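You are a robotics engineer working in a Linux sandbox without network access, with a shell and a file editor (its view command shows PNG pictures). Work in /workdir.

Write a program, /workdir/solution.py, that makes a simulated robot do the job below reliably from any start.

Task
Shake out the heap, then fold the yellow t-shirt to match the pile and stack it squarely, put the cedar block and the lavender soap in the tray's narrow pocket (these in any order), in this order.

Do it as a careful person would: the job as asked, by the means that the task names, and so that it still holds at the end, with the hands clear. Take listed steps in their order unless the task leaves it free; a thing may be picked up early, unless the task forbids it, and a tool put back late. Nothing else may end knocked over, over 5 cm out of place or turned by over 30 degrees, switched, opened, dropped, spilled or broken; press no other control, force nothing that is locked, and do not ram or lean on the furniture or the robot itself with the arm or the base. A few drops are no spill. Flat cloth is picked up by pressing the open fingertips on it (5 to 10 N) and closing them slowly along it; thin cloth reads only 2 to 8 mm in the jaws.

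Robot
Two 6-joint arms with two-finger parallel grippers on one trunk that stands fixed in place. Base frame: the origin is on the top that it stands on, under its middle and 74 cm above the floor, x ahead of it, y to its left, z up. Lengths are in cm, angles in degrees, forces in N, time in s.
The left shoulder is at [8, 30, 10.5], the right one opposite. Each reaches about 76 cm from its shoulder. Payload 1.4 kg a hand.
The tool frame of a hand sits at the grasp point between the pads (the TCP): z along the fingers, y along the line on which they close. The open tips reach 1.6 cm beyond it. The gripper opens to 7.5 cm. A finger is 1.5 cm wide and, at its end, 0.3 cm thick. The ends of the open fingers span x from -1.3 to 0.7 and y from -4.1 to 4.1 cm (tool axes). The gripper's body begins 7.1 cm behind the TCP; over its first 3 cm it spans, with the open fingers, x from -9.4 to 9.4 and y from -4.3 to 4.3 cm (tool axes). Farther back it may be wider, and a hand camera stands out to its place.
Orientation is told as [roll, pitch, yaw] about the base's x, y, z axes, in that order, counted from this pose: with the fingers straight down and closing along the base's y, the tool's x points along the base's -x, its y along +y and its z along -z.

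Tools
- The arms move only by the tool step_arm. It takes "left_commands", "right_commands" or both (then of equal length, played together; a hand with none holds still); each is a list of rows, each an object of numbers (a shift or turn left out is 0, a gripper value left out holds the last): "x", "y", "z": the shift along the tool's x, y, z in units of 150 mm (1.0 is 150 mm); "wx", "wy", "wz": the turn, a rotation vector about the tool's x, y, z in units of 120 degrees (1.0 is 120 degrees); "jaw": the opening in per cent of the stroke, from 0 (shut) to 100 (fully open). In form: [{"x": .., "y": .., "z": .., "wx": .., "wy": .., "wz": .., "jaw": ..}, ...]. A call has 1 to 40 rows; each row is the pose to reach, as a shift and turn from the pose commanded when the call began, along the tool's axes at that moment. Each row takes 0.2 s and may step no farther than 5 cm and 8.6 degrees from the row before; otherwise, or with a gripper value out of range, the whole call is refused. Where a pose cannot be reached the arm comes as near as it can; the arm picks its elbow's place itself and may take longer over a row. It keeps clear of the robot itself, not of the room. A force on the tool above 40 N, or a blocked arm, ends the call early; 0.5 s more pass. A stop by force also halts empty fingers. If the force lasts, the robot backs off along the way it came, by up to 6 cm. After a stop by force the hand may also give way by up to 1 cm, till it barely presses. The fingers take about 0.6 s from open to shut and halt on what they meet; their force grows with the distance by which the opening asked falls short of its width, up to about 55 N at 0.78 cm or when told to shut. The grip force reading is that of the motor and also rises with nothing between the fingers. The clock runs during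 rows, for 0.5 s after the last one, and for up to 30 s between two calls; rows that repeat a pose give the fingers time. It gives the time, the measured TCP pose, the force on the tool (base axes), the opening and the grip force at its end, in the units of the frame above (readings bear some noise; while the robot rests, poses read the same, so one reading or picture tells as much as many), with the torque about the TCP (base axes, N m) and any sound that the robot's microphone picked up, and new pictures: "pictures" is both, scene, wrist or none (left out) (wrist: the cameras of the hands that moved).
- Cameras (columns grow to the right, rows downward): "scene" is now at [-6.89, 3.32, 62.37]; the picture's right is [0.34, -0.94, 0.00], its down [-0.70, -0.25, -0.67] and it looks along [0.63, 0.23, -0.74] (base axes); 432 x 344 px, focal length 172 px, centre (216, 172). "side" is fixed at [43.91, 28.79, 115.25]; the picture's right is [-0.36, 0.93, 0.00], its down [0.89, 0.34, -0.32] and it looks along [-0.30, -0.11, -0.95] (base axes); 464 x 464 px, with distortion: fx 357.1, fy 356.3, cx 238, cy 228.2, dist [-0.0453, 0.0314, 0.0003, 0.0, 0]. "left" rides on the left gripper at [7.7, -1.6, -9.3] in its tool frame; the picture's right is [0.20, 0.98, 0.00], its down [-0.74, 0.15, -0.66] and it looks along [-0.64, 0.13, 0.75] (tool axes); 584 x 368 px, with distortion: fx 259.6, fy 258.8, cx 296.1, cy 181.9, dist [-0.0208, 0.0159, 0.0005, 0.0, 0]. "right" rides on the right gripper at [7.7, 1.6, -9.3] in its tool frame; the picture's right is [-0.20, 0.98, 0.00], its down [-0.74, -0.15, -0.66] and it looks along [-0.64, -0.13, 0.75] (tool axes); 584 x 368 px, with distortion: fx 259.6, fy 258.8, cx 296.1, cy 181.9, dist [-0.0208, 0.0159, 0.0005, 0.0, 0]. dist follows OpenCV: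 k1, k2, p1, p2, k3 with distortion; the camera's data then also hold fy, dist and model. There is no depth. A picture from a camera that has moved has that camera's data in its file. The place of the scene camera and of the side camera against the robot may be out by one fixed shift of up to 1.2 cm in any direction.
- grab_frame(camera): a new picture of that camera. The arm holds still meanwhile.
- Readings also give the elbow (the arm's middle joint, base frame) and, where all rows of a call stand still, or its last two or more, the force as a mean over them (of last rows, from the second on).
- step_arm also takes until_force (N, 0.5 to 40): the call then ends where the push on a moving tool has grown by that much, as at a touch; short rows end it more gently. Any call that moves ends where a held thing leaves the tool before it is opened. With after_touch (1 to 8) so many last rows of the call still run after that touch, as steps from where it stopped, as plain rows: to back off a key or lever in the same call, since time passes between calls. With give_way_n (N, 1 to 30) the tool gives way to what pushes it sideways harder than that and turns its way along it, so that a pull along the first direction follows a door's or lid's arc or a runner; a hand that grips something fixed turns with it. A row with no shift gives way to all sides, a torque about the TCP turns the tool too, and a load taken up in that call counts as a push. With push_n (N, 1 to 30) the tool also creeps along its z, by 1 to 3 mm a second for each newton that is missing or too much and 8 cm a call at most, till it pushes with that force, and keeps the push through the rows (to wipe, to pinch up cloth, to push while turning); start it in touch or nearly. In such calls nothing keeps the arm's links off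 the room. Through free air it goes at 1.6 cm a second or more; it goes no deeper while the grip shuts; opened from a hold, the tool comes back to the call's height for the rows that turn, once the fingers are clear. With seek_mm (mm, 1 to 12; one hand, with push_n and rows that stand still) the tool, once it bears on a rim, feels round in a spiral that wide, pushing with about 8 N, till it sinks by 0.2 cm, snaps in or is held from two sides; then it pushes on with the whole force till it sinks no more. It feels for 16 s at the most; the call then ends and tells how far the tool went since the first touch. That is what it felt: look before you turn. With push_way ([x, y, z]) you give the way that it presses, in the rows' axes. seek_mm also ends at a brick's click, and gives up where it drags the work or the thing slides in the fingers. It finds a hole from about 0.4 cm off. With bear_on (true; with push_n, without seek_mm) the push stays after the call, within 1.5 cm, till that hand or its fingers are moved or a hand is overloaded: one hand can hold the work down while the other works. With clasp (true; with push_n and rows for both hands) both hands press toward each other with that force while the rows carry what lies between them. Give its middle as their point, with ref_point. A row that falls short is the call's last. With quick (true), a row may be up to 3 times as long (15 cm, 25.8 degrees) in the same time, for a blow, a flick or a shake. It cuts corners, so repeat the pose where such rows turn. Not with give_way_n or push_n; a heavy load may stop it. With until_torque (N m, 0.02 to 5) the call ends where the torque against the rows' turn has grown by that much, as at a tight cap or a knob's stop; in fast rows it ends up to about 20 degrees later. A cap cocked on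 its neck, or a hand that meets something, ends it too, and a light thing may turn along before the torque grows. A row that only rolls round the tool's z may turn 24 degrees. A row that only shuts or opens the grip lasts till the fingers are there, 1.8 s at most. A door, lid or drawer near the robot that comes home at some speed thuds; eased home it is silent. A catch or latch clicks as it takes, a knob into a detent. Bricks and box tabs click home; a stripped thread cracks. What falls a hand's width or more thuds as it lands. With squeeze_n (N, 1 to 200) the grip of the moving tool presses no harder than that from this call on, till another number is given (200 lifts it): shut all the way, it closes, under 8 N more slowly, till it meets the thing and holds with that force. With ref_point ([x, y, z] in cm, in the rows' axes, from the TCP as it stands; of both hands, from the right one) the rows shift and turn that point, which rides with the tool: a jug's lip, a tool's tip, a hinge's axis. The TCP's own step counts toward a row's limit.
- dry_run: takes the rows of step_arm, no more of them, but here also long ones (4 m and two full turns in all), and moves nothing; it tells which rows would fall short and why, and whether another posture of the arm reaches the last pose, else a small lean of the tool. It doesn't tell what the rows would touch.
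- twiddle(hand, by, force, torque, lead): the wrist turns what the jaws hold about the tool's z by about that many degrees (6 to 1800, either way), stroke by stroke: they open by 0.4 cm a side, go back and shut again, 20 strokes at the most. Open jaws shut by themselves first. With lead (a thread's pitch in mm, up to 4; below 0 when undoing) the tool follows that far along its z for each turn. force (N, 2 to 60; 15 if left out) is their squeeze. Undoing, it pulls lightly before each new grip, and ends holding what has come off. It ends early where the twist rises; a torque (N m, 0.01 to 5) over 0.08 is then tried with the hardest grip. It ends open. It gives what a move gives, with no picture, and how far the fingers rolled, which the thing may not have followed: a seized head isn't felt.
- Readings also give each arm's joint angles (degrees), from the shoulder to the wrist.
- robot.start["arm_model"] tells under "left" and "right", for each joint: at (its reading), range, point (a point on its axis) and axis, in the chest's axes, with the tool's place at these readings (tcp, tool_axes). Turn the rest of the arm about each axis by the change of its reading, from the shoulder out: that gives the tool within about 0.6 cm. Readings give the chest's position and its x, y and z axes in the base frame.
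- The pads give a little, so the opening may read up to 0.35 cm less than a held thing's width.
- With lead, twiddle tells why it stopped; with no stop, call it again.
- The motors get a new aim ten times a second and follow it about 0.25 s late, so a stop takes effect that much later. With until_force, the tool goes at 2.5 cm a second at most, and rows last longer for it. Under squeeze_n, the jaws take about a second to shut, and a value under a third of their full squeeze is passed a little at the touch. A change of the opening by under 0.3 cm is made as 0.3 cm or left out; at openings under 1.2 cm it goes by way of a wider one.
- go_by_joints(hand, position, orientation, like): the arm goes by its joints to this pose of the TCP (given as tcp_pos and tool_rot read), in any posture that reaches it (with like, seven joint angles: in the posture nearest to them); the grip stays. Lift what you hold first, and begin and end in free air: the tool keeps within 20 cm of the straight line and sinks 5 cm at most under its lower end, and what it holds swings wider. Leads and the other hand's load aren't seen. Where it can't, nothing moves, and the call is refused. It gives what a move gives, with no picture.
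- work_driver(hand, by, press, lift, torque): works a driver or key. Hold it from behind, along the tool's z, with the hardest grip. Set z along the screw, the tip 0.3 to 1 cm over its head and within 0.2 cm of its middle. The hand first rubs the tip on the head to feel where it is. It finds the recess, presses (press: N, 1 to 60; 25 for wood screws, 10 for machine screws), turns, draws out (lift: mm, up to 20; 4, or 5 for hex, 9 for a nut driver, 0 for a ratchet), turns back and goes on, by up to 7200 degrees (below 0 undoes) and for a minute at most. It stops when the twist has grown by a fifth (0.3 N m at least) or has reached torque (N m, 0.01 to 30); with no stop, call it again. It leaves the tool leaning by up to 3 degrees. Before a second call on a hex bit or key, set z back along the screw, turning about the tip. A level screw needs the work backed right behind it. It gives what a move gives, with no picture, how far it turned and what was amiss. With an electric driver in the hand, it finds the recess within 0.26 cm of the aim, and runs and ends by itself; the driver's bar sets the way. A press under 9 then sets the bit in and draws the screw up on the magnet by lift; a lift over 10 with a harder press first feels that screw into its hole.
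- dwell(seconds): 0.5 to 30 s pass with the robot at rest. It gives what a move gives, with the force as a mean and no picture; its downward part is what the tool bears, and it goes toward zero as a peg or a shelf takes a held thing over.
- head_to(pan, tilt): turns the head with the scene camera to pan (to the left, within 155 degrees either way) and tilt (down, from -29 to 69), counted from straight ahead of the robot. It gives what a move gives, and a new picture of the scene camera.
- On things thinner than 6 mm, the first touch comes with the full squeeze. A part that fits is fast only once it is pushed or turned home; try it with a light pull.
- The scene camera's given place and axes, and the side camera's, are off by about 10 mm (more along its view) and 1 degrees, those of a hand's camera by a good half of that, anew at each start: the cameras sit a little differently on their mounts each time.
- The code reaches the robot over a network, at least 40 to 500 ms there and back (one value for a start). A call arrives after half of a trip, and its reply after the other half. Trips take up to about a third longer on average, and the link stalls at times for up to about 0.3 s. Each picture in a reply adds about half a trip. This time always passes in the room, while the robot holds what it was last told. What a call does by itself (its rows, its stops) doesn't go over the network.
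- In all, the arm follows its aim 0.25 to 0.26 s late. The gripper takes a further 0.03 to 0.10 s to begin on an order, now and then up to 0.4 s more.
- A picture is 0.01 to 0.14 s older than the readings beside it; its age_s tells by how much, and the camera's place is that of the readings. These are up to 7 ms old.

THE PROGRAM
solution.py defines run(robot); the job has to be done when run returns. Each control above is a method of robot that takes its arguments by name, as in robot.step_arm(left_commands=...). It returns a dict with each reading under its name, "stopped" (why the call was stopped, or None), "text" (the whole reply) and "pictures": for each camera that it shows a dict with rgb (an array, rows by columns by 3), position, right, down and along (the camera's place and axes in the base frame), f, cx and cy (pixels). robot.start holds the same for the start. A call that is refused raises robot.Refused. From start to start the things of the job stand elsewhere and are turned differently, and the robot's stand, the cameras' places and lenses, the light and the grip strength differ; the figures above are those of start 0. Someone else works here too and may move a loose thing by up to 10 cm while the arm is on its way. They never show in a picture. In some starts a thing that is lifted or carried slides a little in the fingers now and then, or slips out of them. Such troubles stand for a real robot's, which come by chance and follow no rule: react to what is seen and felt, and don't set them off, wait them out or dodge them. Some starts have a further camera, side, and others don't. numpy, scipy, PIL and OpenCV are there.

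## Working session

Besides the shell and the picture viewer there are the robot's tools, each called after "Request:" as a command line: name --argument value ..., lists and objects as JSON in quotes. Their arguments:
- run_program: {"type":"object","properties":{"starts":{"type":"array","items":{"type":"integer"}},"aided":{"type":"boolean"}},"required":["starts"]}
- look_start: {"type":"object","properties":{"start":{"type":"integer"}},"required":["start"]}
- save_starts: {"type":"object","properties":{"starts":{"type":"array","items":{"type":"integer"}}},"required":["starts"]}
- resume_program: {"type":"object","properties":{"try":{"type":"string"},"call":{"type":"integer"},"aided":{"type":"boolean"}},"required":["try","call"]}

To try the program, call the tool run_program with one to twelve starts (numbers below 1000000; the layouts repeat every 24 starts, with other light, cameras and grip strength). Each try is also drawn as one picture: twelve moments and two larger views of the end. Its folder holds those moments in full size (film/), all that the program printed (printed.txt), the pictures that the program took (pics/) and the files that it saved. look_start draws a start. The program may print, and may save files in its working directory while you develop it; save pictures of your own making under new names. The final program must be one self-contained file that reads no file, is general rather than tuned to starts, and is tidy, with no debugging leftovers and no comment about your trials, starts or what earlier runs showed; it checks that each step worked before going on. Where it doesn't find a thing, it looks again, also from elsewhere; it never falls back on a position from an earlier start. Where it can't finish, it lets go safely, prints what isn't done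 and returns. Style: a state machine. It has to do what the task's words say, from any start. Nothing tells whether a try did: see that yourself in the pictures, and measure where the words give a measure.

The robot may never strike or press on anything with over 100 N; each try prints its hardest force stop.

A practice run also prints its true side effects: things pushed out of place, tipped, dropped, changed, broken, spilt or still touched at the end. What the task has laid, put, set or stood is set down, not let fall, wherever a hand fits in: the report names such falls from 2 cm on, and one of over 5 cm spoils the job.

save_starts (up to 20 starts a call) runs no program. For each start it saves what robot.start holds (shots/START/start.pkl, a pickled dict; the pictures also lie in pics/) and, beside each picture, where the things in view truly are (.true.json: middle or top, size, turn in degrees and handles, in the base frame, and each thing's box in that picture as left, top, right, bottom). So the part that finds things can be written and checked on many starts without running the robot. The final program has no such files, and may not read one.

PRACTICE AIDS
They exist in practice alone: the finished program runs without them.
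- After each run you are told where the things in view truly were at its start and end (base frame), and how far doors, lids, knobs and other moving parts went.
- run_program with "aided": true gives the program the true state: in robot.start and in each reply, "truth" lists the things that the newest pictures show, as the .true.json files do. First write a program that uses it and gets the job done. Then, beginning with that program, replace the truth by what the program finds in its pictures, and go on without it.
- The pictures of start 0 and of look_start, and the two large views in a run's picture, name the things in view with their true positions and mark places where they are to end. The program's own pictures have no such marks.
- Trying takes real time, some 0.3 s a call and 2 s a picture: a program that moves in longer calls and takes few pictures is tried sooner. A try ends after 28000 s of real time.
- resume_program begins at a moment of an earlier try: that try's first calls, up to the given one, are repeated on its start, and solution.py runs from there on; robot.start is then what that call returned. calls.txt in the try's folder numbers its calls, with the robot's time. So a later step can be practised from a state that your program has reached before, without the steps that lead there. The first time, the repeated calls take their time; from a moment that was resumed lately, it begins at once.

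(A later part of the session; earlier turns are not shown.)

Request:
run_program --starts '[490,513,523,506,519,530,547,534,528,529,531,533]' --aided true

```text
start 490: the program ran to its end; ended at 433 s after 168 calls; force stops 0; side effects: none; picture: runs/050_start490/film.png
truly, at the start (base frame, cm): yellow t-shirt middle [21.2, 0.7, 3.2], its own corners (two of the hem, then the upper outer ends) [[28.8, 3.2, 0.1], [22.0, 0.5, 0.1], [14.0, 9.0, 0.1], [28.5, -5.3, 0.1]], the middle of its top edge [12.6, 0.8, 0.5], 21% lying open; cedar block middle [33.4, -19.1, 1.0], turned 82.0 degrees; tray's narrow pocket top [11.3, 58.0, 0.4], turned 90.0 degrees; lavender soap middle [21.2, -22.2, 1.0], turned 114.0 degrees; folded t-shirt middle [28.9, 58.2, 3.6], turned 91.0 degrees; folded t-shirt middle [28.1, 58.1, 1.5], turned 89.0 degrees; drawer tray middle [25.5, 58.0, 1.3], turned 90.0 degrees
truly, at the end (base frame, cm): yellow t-shirt middle [32.8, 57.1, 5.7], its own corners (two of the hem, then the upper outer ends) [[25.0, 54.6, 5.2], [21.7, 67.5, 5.4], [33.4, 51.2, 5.6], [26.5, 62.8, 5.7]], the middle of its top edge [20.8, 57.6, 4.8], 29% lying open; cedar block middle [13.0, 62.2, 1.5], turned 89.0 degrees; tray's narrow pocket top [13.0, 58.9, 0.4], turned 88.0 degrees; lavender soap middle [12.5, 54.6, 1.5], turned -93.0 degrees

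start 513: the program ran to its end; ended at 424 s after 181 calls; force stops 0; side effects: none; picture: runs/050_start513/film.png
truly, at the start (base frame, cm): yellow t-shirt middle [33.5, 8.4, 3.2], its own corners (two of the hem, then the upper outer ends) [[41.4, 7.8, 0.1], [34.1, 8.0, 0.1], [29.9, 18.8, 0.1], [37.9, 0.1, 0.1]], the middle of its top edge [25.5, 11.8, 0.5], 21% lying open; cedar block middle [39.7, -13.0, 1.0], turned 90.0 degrees; tray's narrow pocket top [16.3, 63.0, 0.4], turned 90.0 degrees; lavender soap middle [27.1, -13.1, 1.0], turned 85.0 degrees; folded t-shirt middle [33.9, 63.2, 3.6], turned 91.0 degrees; folded t-shirt middle [33.1, 63.1, 1.5], turned 89.0 degrees; drawer tray middle [30.5, 63.0, 1.3], turned 90.0 degrees
truly, at the end (base frame, cm): yellow t-shirt middle [38.3, 63.3, 5.9], its own corners (two of the hem, then the upper outer ends) [[30.2, 62.3, 5.4], [29.6, 69.5, 5.6], [36.6, 58.1, 5.5], [33.3, 68.7, 6.7]], the middle of its top edge [26.5, 65.6, 4.8], 28% lying open; cedar block middle [18.1, 67.4, 1.5], turned 87.0 degrees; tray's narrow pocket top [18.0, 63.8, 0.4], turned 87.0 degrees; lavender soap middle [17.3, 59.9, 1.5], turned 87.0 degrees

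start 523: the program ran to its end; ended at 369 s after 186 calls; force stops 0; side effects: none; picture: runs/050_start523/film.png
truly, at the start (base frame, cm): yellow t-shirt middle [18.6, 9.1, 3.2], its own corners (two of the hem, then the upper outer ends) [[26.3, 11.1, 0.1], [19.3, 8.9, 0.1], [11.8, 17.8, 0.1], [25.5, 2.7, 0.1]], the middle of its top edge [9.9, 9.7, 0.5], 21% lying open; cedar block middle [22.8, -15.7, 1.0], turned 73.0 degrees; tray's narrow pocket top [1.3, 63.0, 0.4], turned 90.0 degrees; lavender soap middle [14.6, -17.6, 1.0], turned 84.0 degrees; folded t-shirt middle [18.9, 63.2, 3.6], turned 91.0 degrees; folded t-shirt middle [18.1, 63.1, 1.5], turned 89.0 degrees; drawer tray middle [15.5, 63.0, 1.3], turned 90.0 degrees
truly, at the end (base frame, cm): yellow t-shirt middle [20.9, 63.5, 5.9], its own corners (two of the hem, then the upper outer ends) [[12.9, 61.2, 5.1], [14.3, 71.5, 5.4], [16.9, 60.9, 5.5], [15.2, 67.8, 5.8]], the middle of its top edge [8.7, 63.8, 4.5], 29% lying open; cedar block middle [2.1, 68.2, 1.5], turned 85.0 degrees; tray's narrow pocket top [2.8, 64.7, 0.4], turned 86.0 degrees; lavender soap middle [1.8, 60.6, 1.5], turned 86.0 degrees

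start 506: the program ran to its end; ended at 427 s after 227 calls; force stops 1, the hardest at 40 N; side effects: none; picture: runs/050_start506/film.png
truly, at the start (base frame, cm): yellow t-shirt middle [13.9, 5.1, 3.2], its own corners (two of the hem, then the upper outer ends) [[21.8, 5.5, 0.1], [14.6, 4.7, 0.1], [9.0, 15.0, 0.1], [19.3, -2.7, 0.1]], the middle of its top edge [5.5, 7.4, 0.5], 20% lying open; cedar block middle [23.2, -14.5, 1.0], turned 89.0 degrees; tray's narrow pocket top [1.3, 63.0, 0.4], turned 90.0 degrees; lavender soap middle [13.6, -18.6, 1.0], turned 63.0 degrees; folded t-shirt middle [18.9, 63.2, 3.6], turned 91.0 degrees; folded t-shirt middle [18.1, 63.1, 1.5], turned 89.0 degrees; drawer tray middle [15.5, 63.0, 1.3], turned 90.0 degrees
truly, at the end (base frame, cm): yellow t-shirt middle [21.2, 62.6, 5.9], its own corners (two of the hem, then the upper outer ends) [[13.5, 59.8, 5.3], [12.5, 69.5, 5.8], [17.4, 61.2, 5.3], [13.4, 65.6, 5.6]], the middle of its top edge [9.3, 63.9, 4.8], 29% lying open; cedar block middle [1.4, 67.1, 1.5], turned 87.0 degrees; tray's narrow pocket top [2.2, 63.5, 0.4], turned 88.0 degrees; lavender soap middle [1.2, 59.5, 1.5], turned -92.0 degrees

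start 519: the program ran to its end; ended at 368 s after 167 calls; force stops 0; side effects: none; picture: runs/050_start519/film.png
truly, at the start (base frame, cm): yellow t-shirt middle [22.7, 6.5, 3.2], its own corners (two of the hem, then the upper outer ends) [[30.5, 8.0, 0.1], [23.4, 6.3, 0.1], [16.5, 15.7, 0.1], [29.2, -0.4, 0.1]], the middle of its top edge [14.1, 7.7, 0.5], 20% lying open; cedar block middle [32.8, -21.9, 1.0], turned 98.0 degrees; tray's narrow pocket top [10.1, 57.9, 0.4], turned 91.0 degrees; lavender soap middle [21.1, -23.1, 1.0], turned 94.0 degrees; folded t-shirt middle [27.7, 58.3, 3.6], turned 91.0 degrees; folded t-shirt middle [26.9, 58.1, 1.5], turned 90.0 degrees; drawer tray middle [24.3, 58.0, 1.3], turned 91.0 degrees
truly, at the end (base frame, cm): yellow t-shirt middle [30.2, 59.5, 5.9], its own corners (two of the hem, then the upper outer ends) [[22.6, 57.5, 5.3], [21.9, 65.6, 5.5], [27.5, 54.9, 5.9], [25.2, 66.0, 6.4]], the middle of its top edge [18.3, 62.4, 4.8], 28% lying open; cedar block middle [11.8, 63.3, 1.5], turned -93.0 degrees; tray's narrow pocket top [11.8, 59.4, 0.4], turned 87.0 degrees; lavender soap middle [11.1, 55.7, 1.5], turned 88.0 degrees

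start 530: the program ran to its end; ended at 383 s after 185 calls; force stops 0; side effects: none; picture: runs/050_start530/film.png
truly, at the start (base frame, cm): yellow t-shirt middle [13.9, 5.1, 3.2], its own corners (two of the hem, then the upper outer ends) [[21.8, 5.5, 0.1], [14.6, 4.7, 0.1], [9.0, 15.0, 0.1], [19.3, -2.7, 0.1]], the middle of its top edge [5.5, 7.4, 0.5], 20% lying open; cedar block middle [23.2, -14.5, 1.0], turned 89.0 degrees; tray's narrow pocket top [1.3, 63.0, 0.4], turned 90.0 degrees; lavender soap middle [13.6, -18.6, 1.0], turned 63.0 degrees; folded t-shirt middle [18.9, 63.2, 3.6], turned 91.0 degrees; folded t-shirt middle [18.1, 63.1, 1.5], turned 89.0 degrees; drawer tray middle [15.5, 63.0, 1.3], turned 90.0 degrees
truly, at the end (base frame, cm): yellow t-shirt middle [20.9, 62.2, 5.7], its own corners (two of the hem, then the upper outer ends) [[13.3, 59.9, 5.3], [11.7, 73.5, 3.7], [17.1, 73.0, 5.3], [14.6, 63.8, 6.2]], the middle of its top edge [9.5, 60.4, 4.8], 31% lying open; cedar block middle [1.1, 67.4, 1.5], turned 90.0 degrees; tray's narrow pocket top [2.0, 63.5, 0.4], turned 89.0 degrees; lavender soap middle [1.2, 59.7, 1.5], turned -90.0 degrees

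start 547: the program ran to its end; ended at 593 s after 288 calls; force stops 1, the hardest at 40 N; side effects: none; picture: runs/050_start547/film.png
truly, at the start (base frame, cm): yellow t-shirt middle [18.6, 9.1, 3.2], its own corners (two of the hem, then the upper outer ends) [[26.3, 11.1, 0.1], [19.3, 8.9, 0.1], [11.8, 17.8, 0.1], [25.5, 2.7, 0.1]], the middle of its top edge [9.9, 9.7, 0.5], 21% lying open; cedar block middle [22.8, -15.7, 1.0], turned 73.0 degrees; tray's narrow pocket top [1.3, 63.0, 0.4], turned 90.0 degrees; lavender soap middle [14.6, -17.6, 1.0], turned 84.0 degrees; folded t-shirt middle [18.9, 63.2, 3.6], turned 91.0 degrees; folded t-shirt middle [18.1, 63.1, 1.5], turned 89.0 degrees; drawer tray middle [15.5, 63.0, 1.3], turned 90.0 degrees
truly, at the end (base frame, cm): yellow t-shirt middle [22.6, 62.9, 5.8], its own corners (two of the hem, then the upper outer ends) [[16.0, 60.4, 5.7], [14.9, 68.0, 5.6], [17.5, 62.3, 5.8], [16.9, 65.2, 7.1]], the middle of its top edge [10.9, 60.5, 4.8], 29% lying open; cedar block middle [2.2, 68.7, 1.5], turned 86.0 degrees; tray's narrow pocket top [2.8, 64.8, 0.4], turned 87.0 degrees; lavender soap middle [11.5, -17.9, 1.0], turned 81.0 degrees

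start 534: the program ran to its end; ended at 380 s after 177 calls; force stops 0; side effects: none; picture: runs/050_start534/film.png
truly, at the start (base frame, cm): yellow t-shirt middle [14.8, 3.4, 3.2], its own corners (two of the hem, then the upper outer ends) [[22.7, 3.4, 0.1], [15.4, 3.0, 0.1], [10.3, 13.5, 0.1], [19.9, -4.6, 0.1]], the middle of its top edge [6.5, 6.1, 0.5], 20% lying open; cedar block middle [26.1, -18.9, 1.0], turned 100.0 degrees; tray's narrow pocket top [8.4, 58.7, 0.4], turned 91.0 degrees; lavender soap middle [18.1, -24.0, 1.0], turned 90.0 degrees; folded t-shirt middle [26.0, 59.1, 3.6], turned 91.0 degrees; folded t-shirt middle [25.2, 58.9, 1.5], turned 90.0 degrees; drawer tray middle [22.6, 58.9, 1.3], turned 91.0 degrees
truly, at the end (base frame, cm): yellow t-shirt middle [27.5, 58.6, 6.0], its own corners (two of the hem, then the upper outer ends) [[20.0, 56.2, 5.3], [21.6, 65.4, 5.7], [26.8, 61.9, 6.1], [22.1, 60.4, 5.8]], the middle of its top edge [14.9, 56.5, 4.1], 29% lying open; cedar block middle [8.8, 63.3, 1.5], turned -91.0 degrees; tray's narrow pocket top [9.3, 59.3, 0.4], turned 89.0 degrees; lavender soap middle [8.5, 55.5, 1.5], turned 90.0 degrees

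start 528: the program ran to its end; ended at 394 s after 166 calls; force stops 0; side effects: none; picture: runs/050_start528/film.png
truly, at the start (base frame, cm): yellow t-shirt middle [27.8, 14.9, 3.2], its own corners (two of the hem, then the upper outer ends) [[35.7, 15.4, 0.1], [28.5, 14.5, 0.1], [22.8, 24.7, 0.1], [33.3, 7.2, 0.1]], the middle of its top edge [19.4, 17.1, 0.5], 20% lying open; cedar block middle [36.3, -16.6, 1.0], turned 81.0 degrees; tray's narrow pocket top [16.3, 63.0, 0.4], turned 90.0 degrees; lavender soap middle [28.9, -13.7, 1.0], turned 62.0 degrees; folded t-shirt middle [33.9, 63.2, 3.6], turned 91.0 degrees; folded t-shirt middle [33.1, 63.1, 1.5], turned 89.0 degrees; drawer tray middle [30.5, 63.0, 1.3], turned 90.0 degrees
truly, at the end (base frame, cm): yellow t-shirt middle [36.7, 63.2, 5.9], its own corners (two of the hem, then the upper outer ends) [[27.9, 62.0, 5.4], [29.1, 72.5, 5.4], [35.7, 60.0, 6.3], [30.7, 69.7, 5.9]], the middle of its top edge [24.9, 64.3, 4.8], 28% lying open; cedar block middle [18.2, 66.7, 1.5], turned 87.0 degrees; tray's narrow pocket top [18.0, 63.7, 0.4], turned 87.0 degrees; lavender soap middle [17.7, 59.1, 1.5], turned 90.0 degrees

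start 529: the program ran to its end; ended at 503 s after 214 calls; force stops 0; side effects: none; picture: runs/050_start529/film.png
truly, at the start (base frame, cm): yellow t-shirt middle [36.9, 11.7, 3.2], its own corners (two of the hem, then the upper outer ends) [[44.7, 10.2, 0.1], [37.5, 11.2, 0.1], [34.5, 22.4, 0.1], [40.4, 2.9, 0.1]], the middle of its top edge [29.3, 15.9, 0.5], 20% lying open; cedar block middle [36.6, -17.8, 1.0], turned 92.0 degrees; tray's narrow pocket top [16.3, 63.0, 0.4], turned 90.0 degrees; lavender soap middle [26.5, -16.6, 1.0], turned 67.0 degrees; folded t-shirt middle [33.9, 63.2, 3.6], turned 91.0 degrees; folded t-shirt middle [33.1, 63.1, 1.5], turned 89.0 degrees; drawer tray middle [30.5, 63.0, 1.3], turned 90.0 degrees
truly, at the end (base frame, cm): yellow t-shirt middle [37.5, 62.7, 6.1], its own corners (two of the hem, then the upper outer ends) [[34.1, 61.5, 5.5], [29.1, 68.8, 5.3], [34.1, 58.4, 7.2], [32.9, 66.2, 6.9]], the middle of its top edge [25.9, 62.5, 4.8], 26% lying open; cedar block middle [17.9, 67.1, 1.5], turned 87.0 degrees; tray's narrow pocket top [17.7, 63.3, 0.4], turned 88.0 degrees; lavender soap middle [17.2, 59.5, 1.5], turned 88.0 degrees

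start 531: the program ran to its end; ended at 394 s after 181 calls; force stops 0; side effects: none; picture: runs/050_start531/film.png
truly, at the start (base frame, cm): yellow t-shirt middle [37.3, 10.1, 3.2], its own corners (two of the hem, then the upper outer ends) [[45.1, 11.1, 0.1], [38.0, 9.7, 0.1], [31.6, 19.5, 0.1], [43.3, 2.8, 0.1]], the middle of its top edge [28.7, 11.7, 0.5], 20% lying open; cedar block middle [38.6, -17.5, 1.0], turned 89.0 degrees; tray's narrow pocket top [13.2, 63.1, 0.4], turned 92.0 degrees; lavender soap middle [28.6, -15.5, 1.0], turned 103.0 degrees; folded t-shirt middle [30.7, 64.0, 3.6], turned 93.0 degrees; folded t-shirt middle [29.7, 63.7, 1.5], turned 91.0 degrees; drawer tray middle [27.4, 63.6, 1.3], turned 92.0 degrees
truly, at the end (base frame, cm): yellow t-shirt middle [33.8, 62.8, 5.8], its own corners (two of the hem, then the upper outer ends) [[26.7, 60.5, 5.9], [24.4, 69.5, 5.9], [31.3, 59.1, 6.4], [28.6, 66.2, 6.6]], the middle of its top edge [21.6, 62.8, 4.8], 29% lying open; cedar block middle [14.5, 67.2, 1.5], turned 92.0 degrees; tray's narrow pocket top [14.4, 63.5, 0.4], turned 90.0 degrees; lavender soap middle [14.1, 59.4, 1.5], turned -89.0 degrees

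start 533: the program ran to its end; ended at 724 s after 347 calls; force stops 0; side effects: tee is still touched; picture: runs/050_start533/film.png
truly, at the start (base frame, cm): yellow t-shirt middle [22.5, 1.1, 3.2], its own corners (two of the hem, then the upper outer ends) [[30.4, 0.5, 0.1], [23.1, 0.7, 0.1], [18.8, 11.5, 0.1], [26.9, -7.2, 0.1]], the middle of its top edge [14.5, 4.4, 0.5], 21% lying open; cedar block middle [33.6, -22.3, 1.0], turned 118.0 degrees; tray's narrow pocket top [10.7, 58.2, 0.4], turned 91.0 degrees; lavender soap middle [22.1, -19.7, 1.0], turned 118.0 degrees; folded t-shirt middle [28.3, 58.6, 3.6], turned 91.0 degrees; folded t-shirt middle [27.5, 58.4, 1.5], turned 90.0 degrees; drawer tray middle [24.9, 58.4, 1.3], turned 91.0 degrees
truly, at the end (base frame, cm): yellow t-shirt middle [14.7, 46.3, 2.6], its own corners (two of the hem, then the upper outer ends) [[17.7, 40.8, 3.8], [18.6, 51.1, 4.7], [21.2, 44.8, 3.9], [22.2, 48.6, 3.9]], the middle of its top edge [15.5, 38.4, 0.2], 25% lying open; cedar block middle [13.0, 60.9, 1.5], turned -92.0 degrees; tray's narrow pocket top [11.8, 59.7, 0.4], turned 88.0 degrees; lavender soap middle [28.3, 4.1, 1.0], turned -92.0 degrees
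```

```bash
cd /workdir/dev; cat errs.sh; bash errs.sh 050 | cut -c1-200; rm -f ../out/a.png; python3 final.py 050 490 513 523 506 519 530 547 534 528 529 531 533
```

```text
#!/bin/bash
# errs.sh RUN : troubles per start
for d in /workdir/runs/$1_start*; do echo "== ${d##*start}: $(grep -h '^[a-z_]*: \|STOP\|leant\|Trace\|Not done\|thud' $d/log.txt | sed 's/.*step \([a-z_\/]*\) .*STOP:stopped in row [0-9]* /\1 STOP/; s/(the readings.*//; s/; the commanded.*//' | cut -c1-110 | uniq -c | sed 's/^ *1 //; s/^ *//' | tr '\n' '|')"; done
== 490: 
== 506: draw_up/take_fold/pinch STOP(right hand): the force on the tool passed its limit at 40 N |2 draw_up: the fingers caught too little cloth|hand_over: the fingers missed the soap|
== 513: clear_area: the fingers missed the block|
== 519: 
== 523: 
== 528: 
== 529: stack: the fingers caught too little cloth|stow: the fingers missed the block|hand_over/put/bring STOP(right hand): the held thing left the tool|hand_over: a thing slipped from the right hand|
== 530: Not done: the shirt is not in its place.|
== 531: draw_in: the fingers caught too little cloth|Not done: the shirt is not in its place.|
== 533: shake_out/carry STOP(left hand): the held thing left the tool|shake_out: a hand fell short of its way|4 draw_up: the fingers caught too little cloth|stow: the block does not show in the pocket
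== 534: Not done: the shirt is not in its place.|
== 547: 4 clear_area: the soap is not in view|draw_in/drag/pinch STOP(right hand): the force on the tool passed its limit at 40 N |fold_far: the fingers caught too little cloth|4 hand_over: the soap i
490 collar-1.1 fold+0.8 R+1.4 L-0.3 22.6x20.0 f0.93 tray [27.  59.3] -2.0 was [25.5, 58.0] 0.0
513 collar-1.7 fold+0.6 R+0.2 L+0.2 21.8x19.4 f0.93 tray [31.2 61.3] -2.5 was [30.5, 63.0] 0.0
523 collar+0.2 fold-0.7 R+0.2 L+0.1 22.3x19.2 f0.95 tray [15.4 64.1] -3.5 was [15.5, 63.0] 0.0
506 collar-0.6 fold-0.2 R+1.4 L+0.6 22.1x20.9 f0.92 tray [16.  62.5] -2.0 was [15.5, 63.0] 0.0
519 collar+0.5 fold-0.2 R-0.9 L+1.1 23.2x19.1 f0.91 tray [25.9 58.1] -2.5 was [24.3, 58.0] 1.0
530 collar-0.8 fold+0.1 R+2.6 L+0.9 22.2x22.4 f0.93 tray [16.1 64.5] -0.5 was [15.5, 63.0] 0.0
547 collar-1.2 fold+0.6 R+2.9 L-0.6 22.3x21.3 f0.89 tray [16.5 63.8] -2.0 was [15.5, 63.0] 0.0
534 collar+0.5 fold-0.6 R+2.2 L-0.2 22.8x20.9 f0.89 tray [22.4 59.8] -1.0 was [22.6, 58.9] 1.0
528 collar+0.0 fold-0.2 R+0.7 L+0.5 22.8x20.1 f0.91 tray [31.4 62.1] -2.0 was [30.5, 63.0] 0.0
529 collar-1.5 fold+0.2 R-0.0 L-0.1 21.6x18.8 f0.94 tray [32.  63.8] -2.0 was [30.5, 63.0] 0.0
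531 collar-0.3 fold+0.2 R+2.0 L-0.5 22.8x20.3 f0.93 tray [28.5 61.9] 0.5 was [27.4, 63.6] 2.0
533 collar+11.9 fold-14.4 R+5.6 L-12.7 20.4x11.7 f0.67 tray [26.  57.5] -1.0 was [24.9, 58.4] 1.0
```

View /workdir/out/a.png

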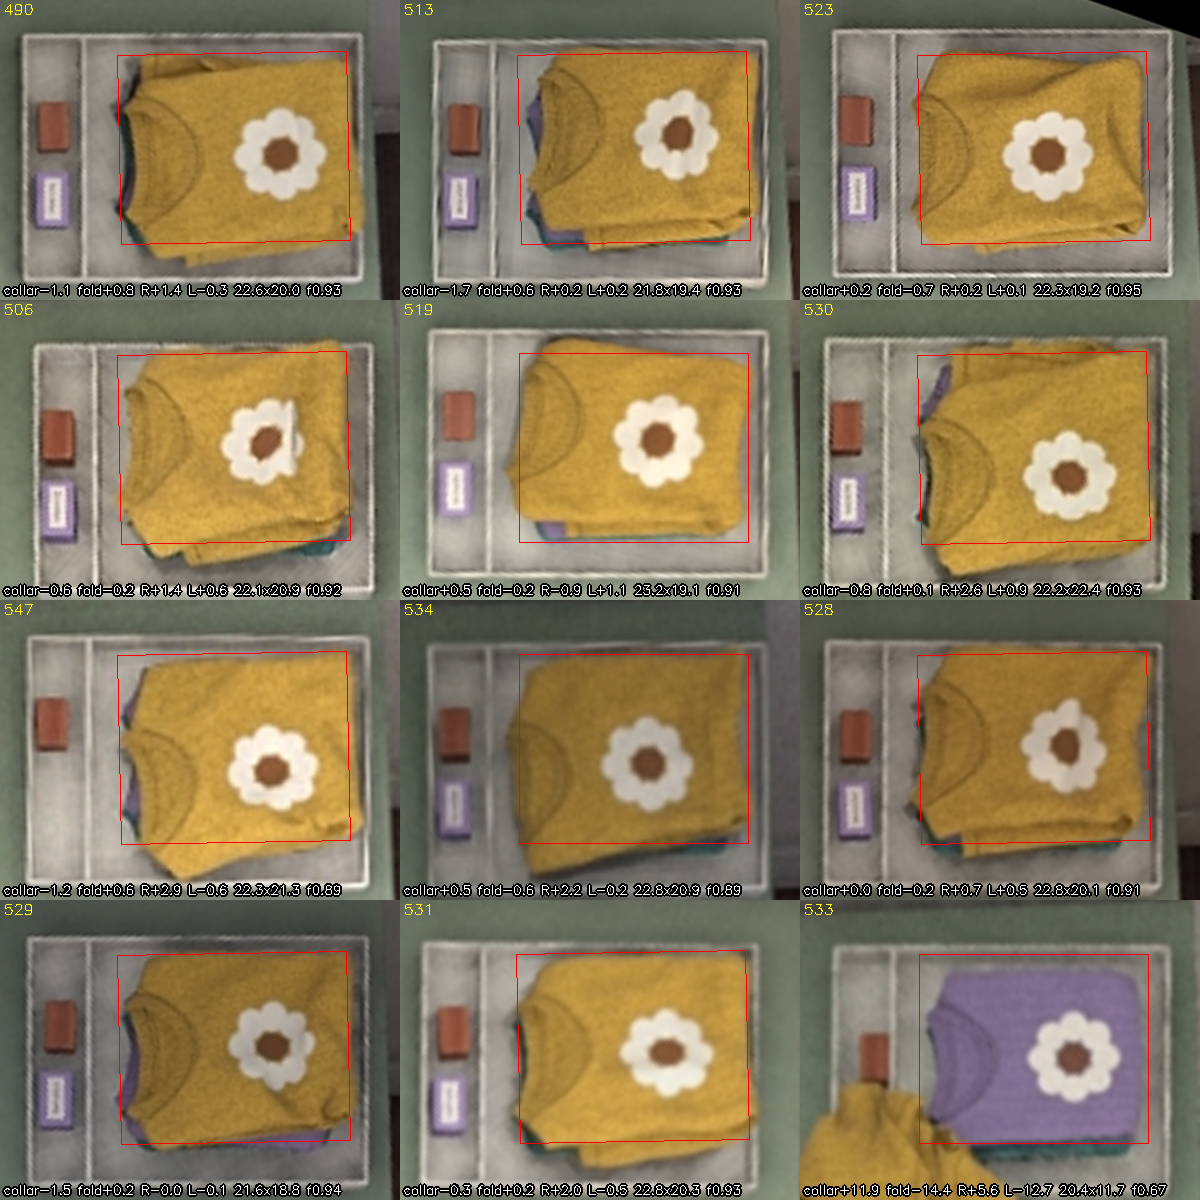

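```bash
cd /workdir/dev; for s in 490 513 523 506 519 530 547 534 528 529 531; do echo "== $s"; grep -E "^(errors|fold |square|The sh)|take_fold/pinch" ../runs/050_start$s/log.txt | sed -E 's/t=[0-9.]+ real=[0-9]+//; s/F\[[^]]*\]//g; s/([0-9]\.[0-9])[0-9]{3,}/\1/g; s/ +/ /g' | cut -c1-190; done
```

```text
== 490
errors left 4 [ 0.4 0.3 0. 2.6 -1.1 5.4 0.1 0.9 -0.5 -0.3 0. 0.1]
errors right 4 [ 0.3 0. -0.1 1.6 -1.8 0.3 0.4 0.2 1. -0.1 0.2 0.1]
fold [28.6 -6.2] 18.2 -0.7 22.1 [0. 0.]
[88] step draw_up/take_fold/pinch | l [35.4,-7.9,2.4] [-15,23,15] o0.57 g53 | r [20.2,-6.8,2.0] [-14,-30,24] o0.57 g53
fold [27.8 -0.0] 18.6 -2.2 20.7 [0. 0.]
[100] step stack/take_fold/pinch | l [35.1,-1.6,6.7] [-16,22,13] o0.54 g53 | r [18.8,-1.4,6.5] [-16,-28,24] o0.54 g52
square [-9.9 12.6] [-11.9 9.6] [array([-11.2, 9.6]), array([-11.9, 8.8]), array([-10.7, 9.1])] [array([-9.9, 12.8]), array([-9.4, 11.8]), array([-9.2, 11.3])]
The shirt's edges lie within 2.5 cm of the pile's.
== 513
errors left 4 [ 0.7 1. -0.1 1.5 -1.4 -2. 0.2 -0. 1.4 -0. 0.1 0. ]
errors right 4 [-0.5 0.4 -0.4 -1.9 0.8 -0.5 -0.1 0.4 0.5 -0.3 -0.1 -0.1]
fold [27.9 -4.8] 18.0 -3.5 20.9 [0. 0.]
[101] step draw_up/take_fold/pinch | l [34.7,-6.0,2.4] [-14,21,6] o0.52 g60 | r [21.0,-6.5,2.3] [-15,-30,22] o0.54 g59
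fold [27.6 -1.3] 17.7 -2.8 19.6 [0. 0.]
[113] step stack/take_fold/pinch | l [34.4,-2.9,6.8] [-16,21,6] o0.62 g59 | r [20.5,-4.2,6.9] [-17,-29,24] o0.52 g59
square [-9.7 12.7] [-10.8 9.4] [array([-8.6, 9. ]), array([-10.8, 9.4]), array([-10. , 9.2])] [array([-9.7, 12.3]), array([-9. , 11.7]), array([-9.1, 12.7])]
The shirt's edges lie within 1.7 cm of the pile's.
== 523
errors left 4 [ 0.3 0.8 -0.2 3.2 -0.1 1.1 0.1 -0.1 0.7 0.1 0.1 0.1]
errors right 4 [-0. 0.3 0.1 5. 0.1 3.7 0.4 0.6 -0.4 -0.3 0.2 0.1]
fold [27.6 -5.2 ] 18.8 -6.9 21.6 [0. 0.]
[106] step draw_up/take_fold/pinch | l [34.3,-7.5,2.7] [-14,22,9] o0.54 g52 | r [17.8,-3.6,2.6] [-14,-28,25] o0.37 g52
fold [28.6 -0.9] 17.6 -8.1 21.0 [0. 0.]
[118] step stack/take_fold/pinch | l [35.2,-3.2,7.1] [-15,22,9] o0.58 g52 | r [18.9,0.2,7.1] [-15,-28,26] o0.37 g52
square [-11.4 11.2] [-10.8 9.9] [array([-10.6, 9.9]), array([-10.4, 9.6]), array([-9.4, 9.9])] [array([-11.5, 11.5]), array([-11.3, 10.5]), array([-10.5, 11.1])]
The shirt's edges lie within 1.4 cm of the pile's.
== 506
errors left 4 [-0.1 0.1 0.2 -1.4 1.3 4.8 0.4 -0.1 0.2 0.1 0.1 0. ]
errors right 4 [ 0.8 -0.1 -0. -1.2 -3. 0.4 -0.6 0.1 0.8 -0.1 -0.3 -0.1]
fold [25.3 -4.7] 19.1 -0.5 21.3 [0. 0.]
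[108] step draw_up/take_fold/pinch STOP:stopped in row 16 (right hand): the force on the tool passed its limit at 40 N (the readings are from after the stop); the commanded pose is now the m
[109] step draw_up/take_fold/pinch | l [38.4,4.9,13.6] [-19,15,14] o3.7 g0 | r [21.2,-15.9,10.3] [-12,-27,23] o4.26 g0
fold [25.2 -4.2] 18.3 -1.2 21.4 [0. 0.]
[121] step draw_up/take_fold/pinch | l [32.7,-4.6,2.5] [-14,21,14] o0.53 g55 | r [16.8,-5.7,1.6] [-13,-29,23] o0.17 g56
[122] step draw_up/take_fold/pinch | l [37.6,5.7,13.8] [-18,16,13] o3.72 g0 | r [21.6,-15.3,10.2] [-12,-28,23] o4.3 g0
fold [25.9 -4.6] 18.4 -3.8 21.5 [0. 0.25]
[134] step draw_up/take_fold/pinch | l [33.4,-5.0,2.5] [-13,20,13] o0.46 g54 | r [17.8,-6.6,1.8] [-15,-29,22] o0.42 g55
fold [27.8 -1.5] 18.1 -7.9 20.6 [0. 0.]
[146] step stack/take_fold/pinch | l [35.0,-2.7,7.2] [-15,21,13] o0.57 g55 | r [19.8,-3.1,6.2] [-15,-29,22] o0.36 g55
square [-10.8 11.4] [-11.5 10.1] [array([-11.1, 8.8]), array([-11.4, 8.8]), array([-9.8, 10. ])] [array([-11.5, 11.7]), array([-10.1, 10.9]), array([-10.1, 11.4])]
The shirt's edges lie within 2.0 cm of the pile's.
== 519
errors left 4 [ 0. 0.6 0.3 2.7 -0.5 2. 0.2 0.8 -0.8 -0.4 0.1 0.1]
errors right 4 [ 0.3 -0. -0. -1.3 -1.6 2.6 0. 0.4 0.4 -0.3 -0.1 -0. ]
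fold [28.0 -5.6] 18.1 -3.3 21.3 [0. 0.]
[87] step draw_up/take_fold/pinch | l [34.8,-7.7,2.9] [-15,21,10] o0.48 g58 | r [20.4,-7.4,2.0] [-15,-29,25] o0.55 g59
fold [27.9 -0.1] 17.6 -3.7 20.6 [0. 0.]
[99] step stack/take_fold/pinch | l [35.0,-2.0,6.8] [-15,22,10] o0.56 g59 | r [19.8,-2.6,6.4] [-16,-28,26] o0.36 g59
square [-11.5 11.7] [-9. 10.4] [array([-8.7, 10.6]), array([-9. , 10.1]), array([-8.9, 9.4])] [array([-11.5, 11. ]), array([-11.1, 10.6]), array([-10.4, 11.8])]
The shirt's edges lie within 1.0 cm of the pile's.
== 530
errors left 4 [-0.2 -0.2 0.1 -0.8 1.2 5.6 -0.4 0.2 -1.4 -0.1 -0.4 -0.1]
errors right 4 [ 0.9 0.1 0.1 -1.5 -2.9 -0.1 0.1 0.3 1. -0.2 -0. -0. ]
fold [26.6 -5.5] 21.0 -2.6 21.0 [0. 0.]
[105] step draw_up/take_fold/pinch | l [35.3,-6.2,2.5] [-14,21,14] o0.53 g55 | r [17.5,-7.4,1.8] [-15,-29,22] o0.59 g55
fold [28.3 -0.2] 21.2 -4.8 20.9 [0. 0.]
[117] step stack/take_fold/pinch | l [37.3,-1.2,6.9] [-14,20,14] o0.53 g55 | r [18.9,-2.6,6.4] [-16,-28,22] o0.53 g55
square [-10. 11.5] [-12.7 10.1] [array([-13. , 8.8]), array([-12.3, 10. ]), array([-11.5, 10. ])] [array([-10. , 11.8]), array([-10.5, 11.1]), array([-7.9, 11.1])]
The shirt's edges lie within 3.2 cm of the pile's.
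== 547
errors left 4 [ 0.3 0.5 -0.1 3.3 0. 1.5 0.1 0.6 -0.2 -0.3 0. 0. ]
errors right 4 [ 0.1 0.4 0.1 4.7 -0.1 3.7 0.3 0.3 0.6 -0.3 0. -0. ]
fold [24.9 -4.8] 19.0 0.5 20.7 [0. 0.]
[162] step draw_up/take_fold/pinch | l [32.0,-6.5,2.6] [-15,22,13] o0.61 g51 | r [15.4,-4.5,2.5] [-16,-29,30] o0.68 g38
fold [27.8 -0.9] 19.4 -6.1 20.6 [0. 0.]
[174] step stack/take_fold/pinch | l [35.2,-3.1,7.2] [-16,21,9] o0.61 g52 | r [17.9,-0.4,7.1] [-17,-28,26] o0.61 g52
square [-10.1 12.6] [-13.2 9.4] [array([-13., 8.]), array([-12.1, 8.5]), array([-10.6, 9. ])] [array([-8.9, 12.9]), array([-10.8, 11.9]), array([-9., 12.])]
The shirt's edges lie within 3.7 cm of the pile's.
== 534
errors left 4 [-0.1 0.3 -0.1 -1.1 1.3 -1.6 -0.4 -0. 0.7 -0. -0.3 -0.1]
errors right 4 [-0.3 0.3 -0.2 0. 0.4 0.6 0. 0.1 -1.3 -0.1 -0.1 -0.1]
fold [29.3 -4.5] 19.8 -9.4 22.3 [0. 0.]
[97] step draw_up/take_fold/pinch | l [37.1,-6.0,2.5] [-15,20,6] o0.58 g56 | r [20.6,-4.4,2.4] [-14,-29,23] o0.48 g56
fold [27.7 -2.1] 18.8 -4.8 20.7 [0. 0.]
[109] step stack/take_fold/pinch | l [35.1,-3.0,7.1] [-15,21,7] o0.58 g56 | r [18.9,-3.2,6.8] [-14,-28,23] o0.32 g56
square [-11.9 11.5] [-12.1 9.2] [array([-12.4, 9. ]), array([-10.6, 9.2]), array([-9.1, 9. ])] [array([-11.5, 11.9]), array([-12.2, 10.6]), array([-10.7, 11.1])]
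The shirt's edges lie within 2.7 cm of the pile's.
== 528
errors left 4 [ 0.7 0.6 0.1 4.4 -1.3 0.8 -0. 0.2 -0.1 -0.2 -0.1 -0.1]
errors right 4 [-0.4 0.4 -0.1 -0.9 0.2 1.5 0. 0.4 2. -0.3 0.1 0.1]
fold [27.9 -5.8] 19.1 -2.7 21.4 [0. 0.]
[86] step draw_up/take_fold/pinch | l [34.9,-8.0,2.2] [-14,21,8] o0.54 g55 | r [19.9,-7.3,2.3] [-15,-29,24] o0.56 g55
fold [27.6 -0.2] 18.7 -2.1 20.5 [0. 0.]
[98] step stack/take_fold/pinch | l [34.5,-2.4,6.6] [-16,22,9] o0.56 g55 | r [19.2,-2.5,6.6] [-16,-28,25] o0.32 g54
square [-10.7 11.4] [-10.9 10. ] [array([-11. , 9.8]), array([-10.6, 10. ]), array([-9.7, 9.8])] [array([-11.3, 11.2]), array([-10.2, 10.4]), array([-10.2, 11.5])]
The shirt's edges lie within 1.4 cm of the pile's.
== 529
errors left 4 [ 0.3 0. -0. -0.6 0.1 2.5 -0.3 0.5 -0.5 -0.2 -0.4 -0.1]
errors right 4 [-0.3 0.7 0. -3. 0.5 -3.5 -0.1 0. 0.2 -0. -0.1 -0.1]
fold [28.1 -4.8] 18.0 -3.7 20.6 [0. 0.]
[86] step draw_up/take_fold/pinch | l [35.1,-5.8,2.5] [-14,21,10] o0.51 g51 | r [21.0,-6.6,1.9] [-14,-29,19] o0.59 g51
fold [28.1 -0.6] 17.5 -5.1 20.2 [0. 0.]
[98] step stack/take_fold/pinch | l [35.2,-1.7,6.8] [-15,21,10] o0.55 g51 | r [20.2,-1.1,5.9] [-10,-28,17] o0.0 g34
[99] step stack/take_fold/pinch | l [40.4,8.7,17.6] [-25,6,8] o3.74 g0 | r [25.0,-12.1,14.6] [-13,-27,18] o4.29 g0
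fold [28.4 -0.3] 16.7 -9.8 20.6 [0. 0.25]
[111] step stack/take_fold/pinch | l [35.5,-2.1,6.8] [-15,21,10] o0.55 g51 | r [21.2,-2.1,6.4] [-15,-29,20] o0.55 g51
square [-9.7 12.2] [-10.1 9.6] [array([-10.3, 9.1]), array([-9.5, 9.3]), array([-8.5, 9.5])] [array([-9.7, 12.5]), array([-9. , 12.1]), array([-9.1, 12.1])]
The shirt's edges lie within 1.7 cm of the pile's.
== 531
errors left 4 [ 0.2 0.3 -0.1 -2.9 -0.5 -3.4 -0.3 -0.1 0.3 0. -0.1 -0.1]
errors right 4 [-1. 0.3 0.2 1. 1.9 0.5 -0.3 0.8 -1.1 -0.3 -0.1 0. ]
fold [28.5 -5.1 ] 18.8 -4.7 21.3 [0. 0.]
[101] step draw_up/take_fold/pinch | l [36.2,-5.6,2.4] [-14,21,5] o0.49 g53 | r [20.0,-4.9,2.6] [-14,-29,23] o0.56 g50
fold [27.8 -2.0] 18.0 -3.3 20.1 [0. 0.]
[113] step stack/take_fold/pinch | l [35.3,-2.8,7.0] [-16,21,5] o0.53 g53 | r [19.6,-3.2,7.2] [-16,-29,24] o0.63 g53
square [-10.4 12.2] [-12. 9.] [array([-10.3, 8.6]), array([-12.1, 8.7]), array([-10.8, 9. ])] [array([-10.6, 12.7]), array([-10. , 11.7]), array([-9.5, 11.5])]
The shirt's edges lie within 2.5 cm of the pile's.
```

```bash
cd /workdir/dev; rm -f ../out/a.png; N=6 S=4 python3 plans.py fold_near,draw_in,fold_far,draw_out,fold_half,shift_tray 050_530 050_547 050_534 050_531 050_533; grep real= ../runs/050_start533/log.txt | tail -1 | cut -c1-80;  grep real= ../runs/050_start490/log.txt | tail -1 | cut -c1-80; uptime
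```

```text
[346] head finish/find_tray/far_view/look t=723.3 real=5537
[167] head finish/find_tray/far_view/look t=431.8 real=2674
 02:43:16 up 16:57,  0 users,  load average: 0.46, 0.13, 0.04
```

View /workdir/out/a.png

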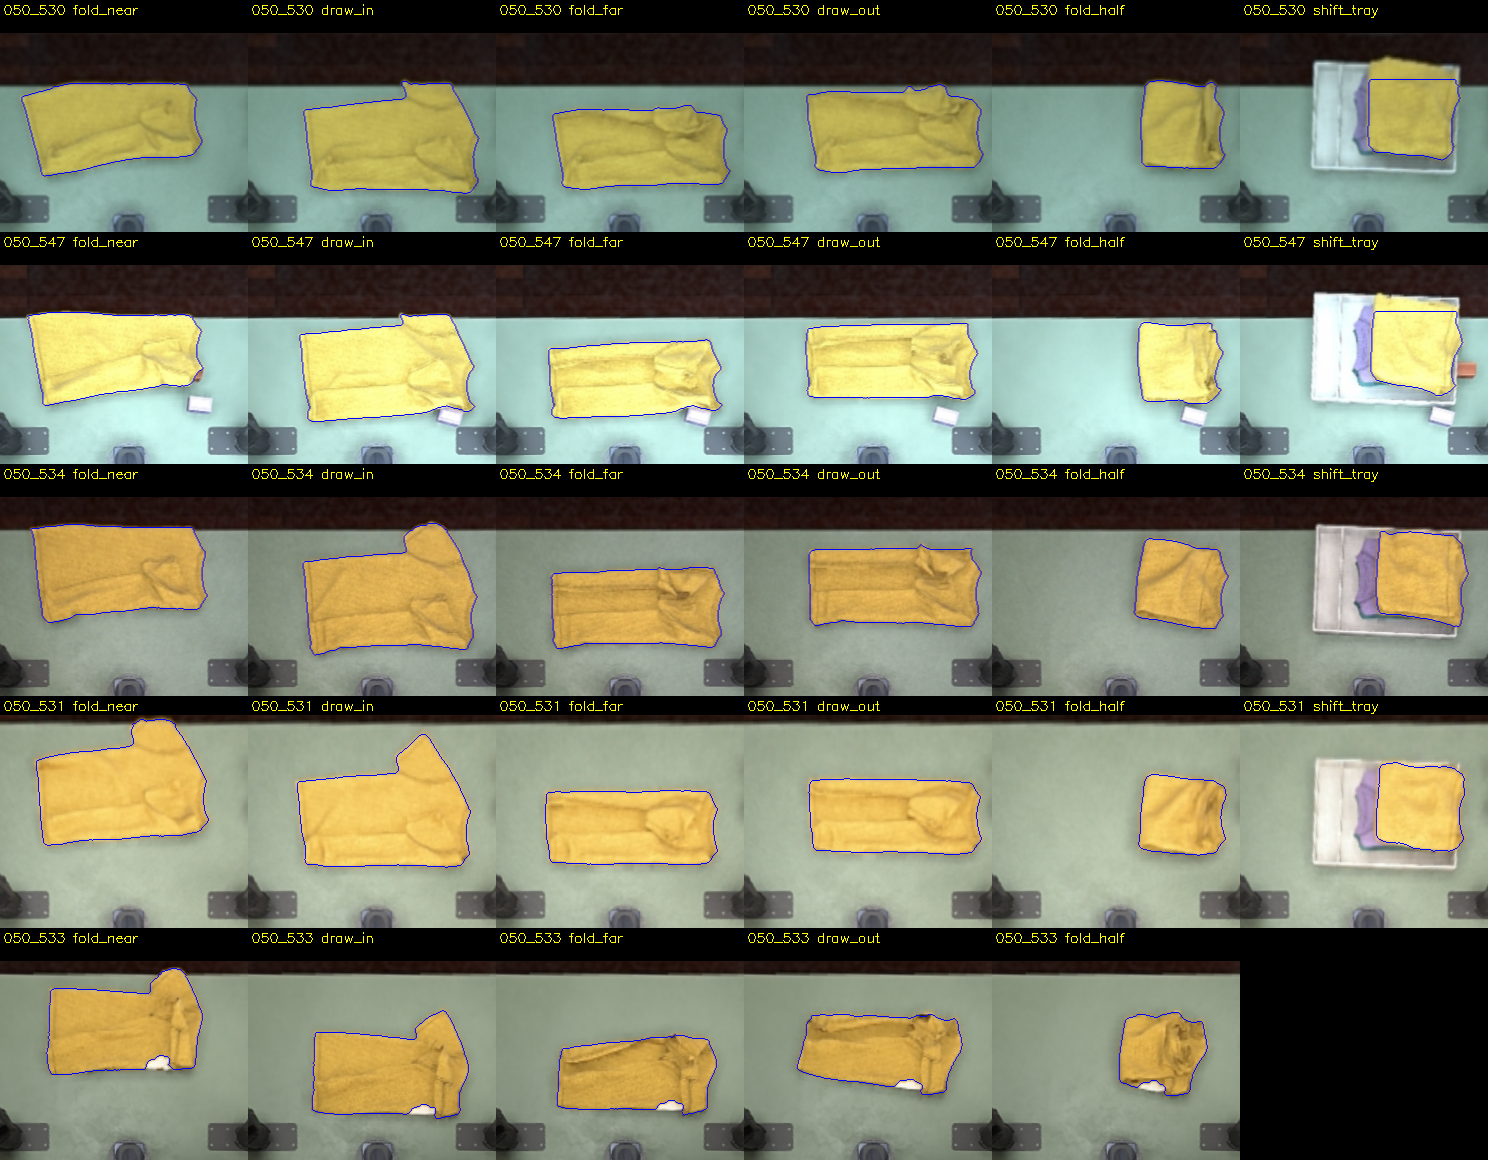

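```bash
cd /workdir/dev; cat t_geo.py; python3 t_geo.py 050 2>&1 | cut -c1-220; python3 t_geo.py 048 2>&1 | cut -c1-220
```

```text
from plans import *
import ast
def tr(l):
    t=ast.literal_eval(l.strip()); return np.array(t[0]),np.array(t[2])
for d in sorted(sum([glob.glob('/workdir/runs/%s_start*'%r) for r in sys.argv[1:]],[])):
    rs=d.split('/')[-1].replace('_start','_')
    try:
        j=Fake(rs); j.pick('spread'); C,_=tr(j.truth); hw=np.linalg.norm(C[0]-C[1])
        j.pick('draw_out'); C,N=tr(j.truth); plan,mask=j.shirt(1.0)
    except Exception as e: print(rs,'x'); continue
    P=plan.points(mask)
    near, far = side_line(P, vec(-1, 0), (-14, 16))[0], side_line(P, vec(1, 0), (-16, 14))[0]
    out=unit(far-near); al=left_of(out); a=P@al; c=P@out; lo,hi=np.quantile(a,(.002,.998))
    sd=lambda l,h: np.quantile(c[(a>l)&(a<h)],(.005,.995))
    s1,s2,s3=sd(lo+5,lo+12),sd(lo+18,lo+24),sd(hi-5,hi)
    print(rs,'front %.0f hem %.1f | len %.1f widths %.1f %.1f %.1f | neck off %.1f | hem flaps near %.1f far %.1f'%(j.front,hw,hi-lo,np.ptp(s1),np.ptp(s2),np.ptp(s3),N[:2]@out-s1.mean(),C[0,:2]@out-s3[0],s3[1]-C[1,:2]@out))
050_490 front 47 hem 24.0 | len 43.3 widths 16.8 17.5 18.0 | neck off 1.7 | hem flaps near 7.8 far 1.8
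050_506 front 37 hem 23.3 | len 42.4 widths 17.6 17.7 18.0 | neck off 0.8 | hem flaps near 8.7 far 3.3
050_513 front 52 hem 23.4 | len 42.5 widths 17.0 17.0 16.8 | neck off 1.7 | hem flaps near 7.5 far 2.8
050_519 front 47 hem 22.9 | len 42.6 widths 17.5 17.5 17.2 | neck off 0.9 | hem flaps near 6.8 far 3.6
050_523 front 37 hem 24.2 | len 42.0 widths 18.0 18.0 18.3 | neck off -1.3 | hem flaps near 8.0 far 3.5
050_528 front 51 hem 22.5 | len 42.1 widths 17.4 18.0 18.8 | neck off 0.4 | hem flaps near 9.0 far 1.4
050_529 front 52 hem 22.7 | len 42.4 widths 17.8 17.3 16.5 | neck off -0.2 | hem flaps near 7.5 far 3.8
050_530 front 37 hem 22.2 | len 42.5 widths 20.3 19.0 19.3 | neck off -1.3 | hem flaps near 8.2 far 0.9
050_531 front 52 hem 22.4 | len 42.2 widths 18.2 18.0 17.5 | neck off 0.4 | hem flaps near 7.1 far 2.8
050_533 front 47 hem 23.7 | len 39.9 widths 19.5 17.2 14.8 | neck off -5.3 | hem flaps near 6.3 far 3.1
050_534 front 42 hem 24.4 | len 41.8 widths 19.0 18.5 18.5 | neck off -1.6 | hem flaps near 8.5 far 3.3
050_547 front 37 hem 24.1 | len 41.7 widths 18.0 18.3 17.5 | neck off -2.9 | hem flaps near 7.9 far 4.9
048_482 front 37 hem 23.7 | len 41.6 widths 17.4 17.8 17.5 | neck off -0.8 | hem flaps near 8.4 far 3.6
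048_488 front 52 hem 23.8 | len 42.7 widths 17.8 17.8 17.5 | neck off 0.2 | hem flaps near 7.4 far 3.5
048_490 front 47 hem 23.5 | len 42.4 widths 17.1 17.5 17.7 | neck off 1.6 | hem flaps near 9.1 far 3.3
048_492 front 52 hem 25.2 | len 41.7 widths 18.0 18.3 17.5 | neck off -0.7 | hem flaps near 7.5 far 4.7
048_494 front 52 hem 24.4 | len 41.0 widths 18.3 18.5 17.5 | neck off 0.0 | hem flaps near 7.5 far 3.8
048_497 front 52 hem 23.0 | len 41.8 widths 17.8 18.3 18.0 | neck off 0.7 | hem flaps near 7.6 far 4.4
048_506 front 37 hem 25.4 | len 42.3 widths 18.0 17.7 18.4 | neck off -0.5 | hem flaps near 3.3 far 5.7
048_513 front 52 hem 23.4 | len 42.3 widths 17.0 16.9 17.3 | neck off 0.9 | hem flaps near 4.7 far 3.3
048_519 front 47 hem 23.3 | len 41.7 widths 17.5 17.7 17.7 | neck off 0.1 | hem flaps near 4.9 far 2.8
048_520 front 47 hem 24.1 | len 40.5 widths 17.3 18.0 18.0 | neck off -0.3 | hem flaps near 6.9 far 5.6
048_523 front 37 hem 24.3 | len 42.0 widths 18.8 18.3 18.2 | neck off -1.8 | hem flaps near 6.3 far 4.8
048_524 front 47 hem 23.6 | len 41.7 widths 18.0 17.8 17.0 | neck off -0.9 | hem flaps near 7.0 far 4.8
```

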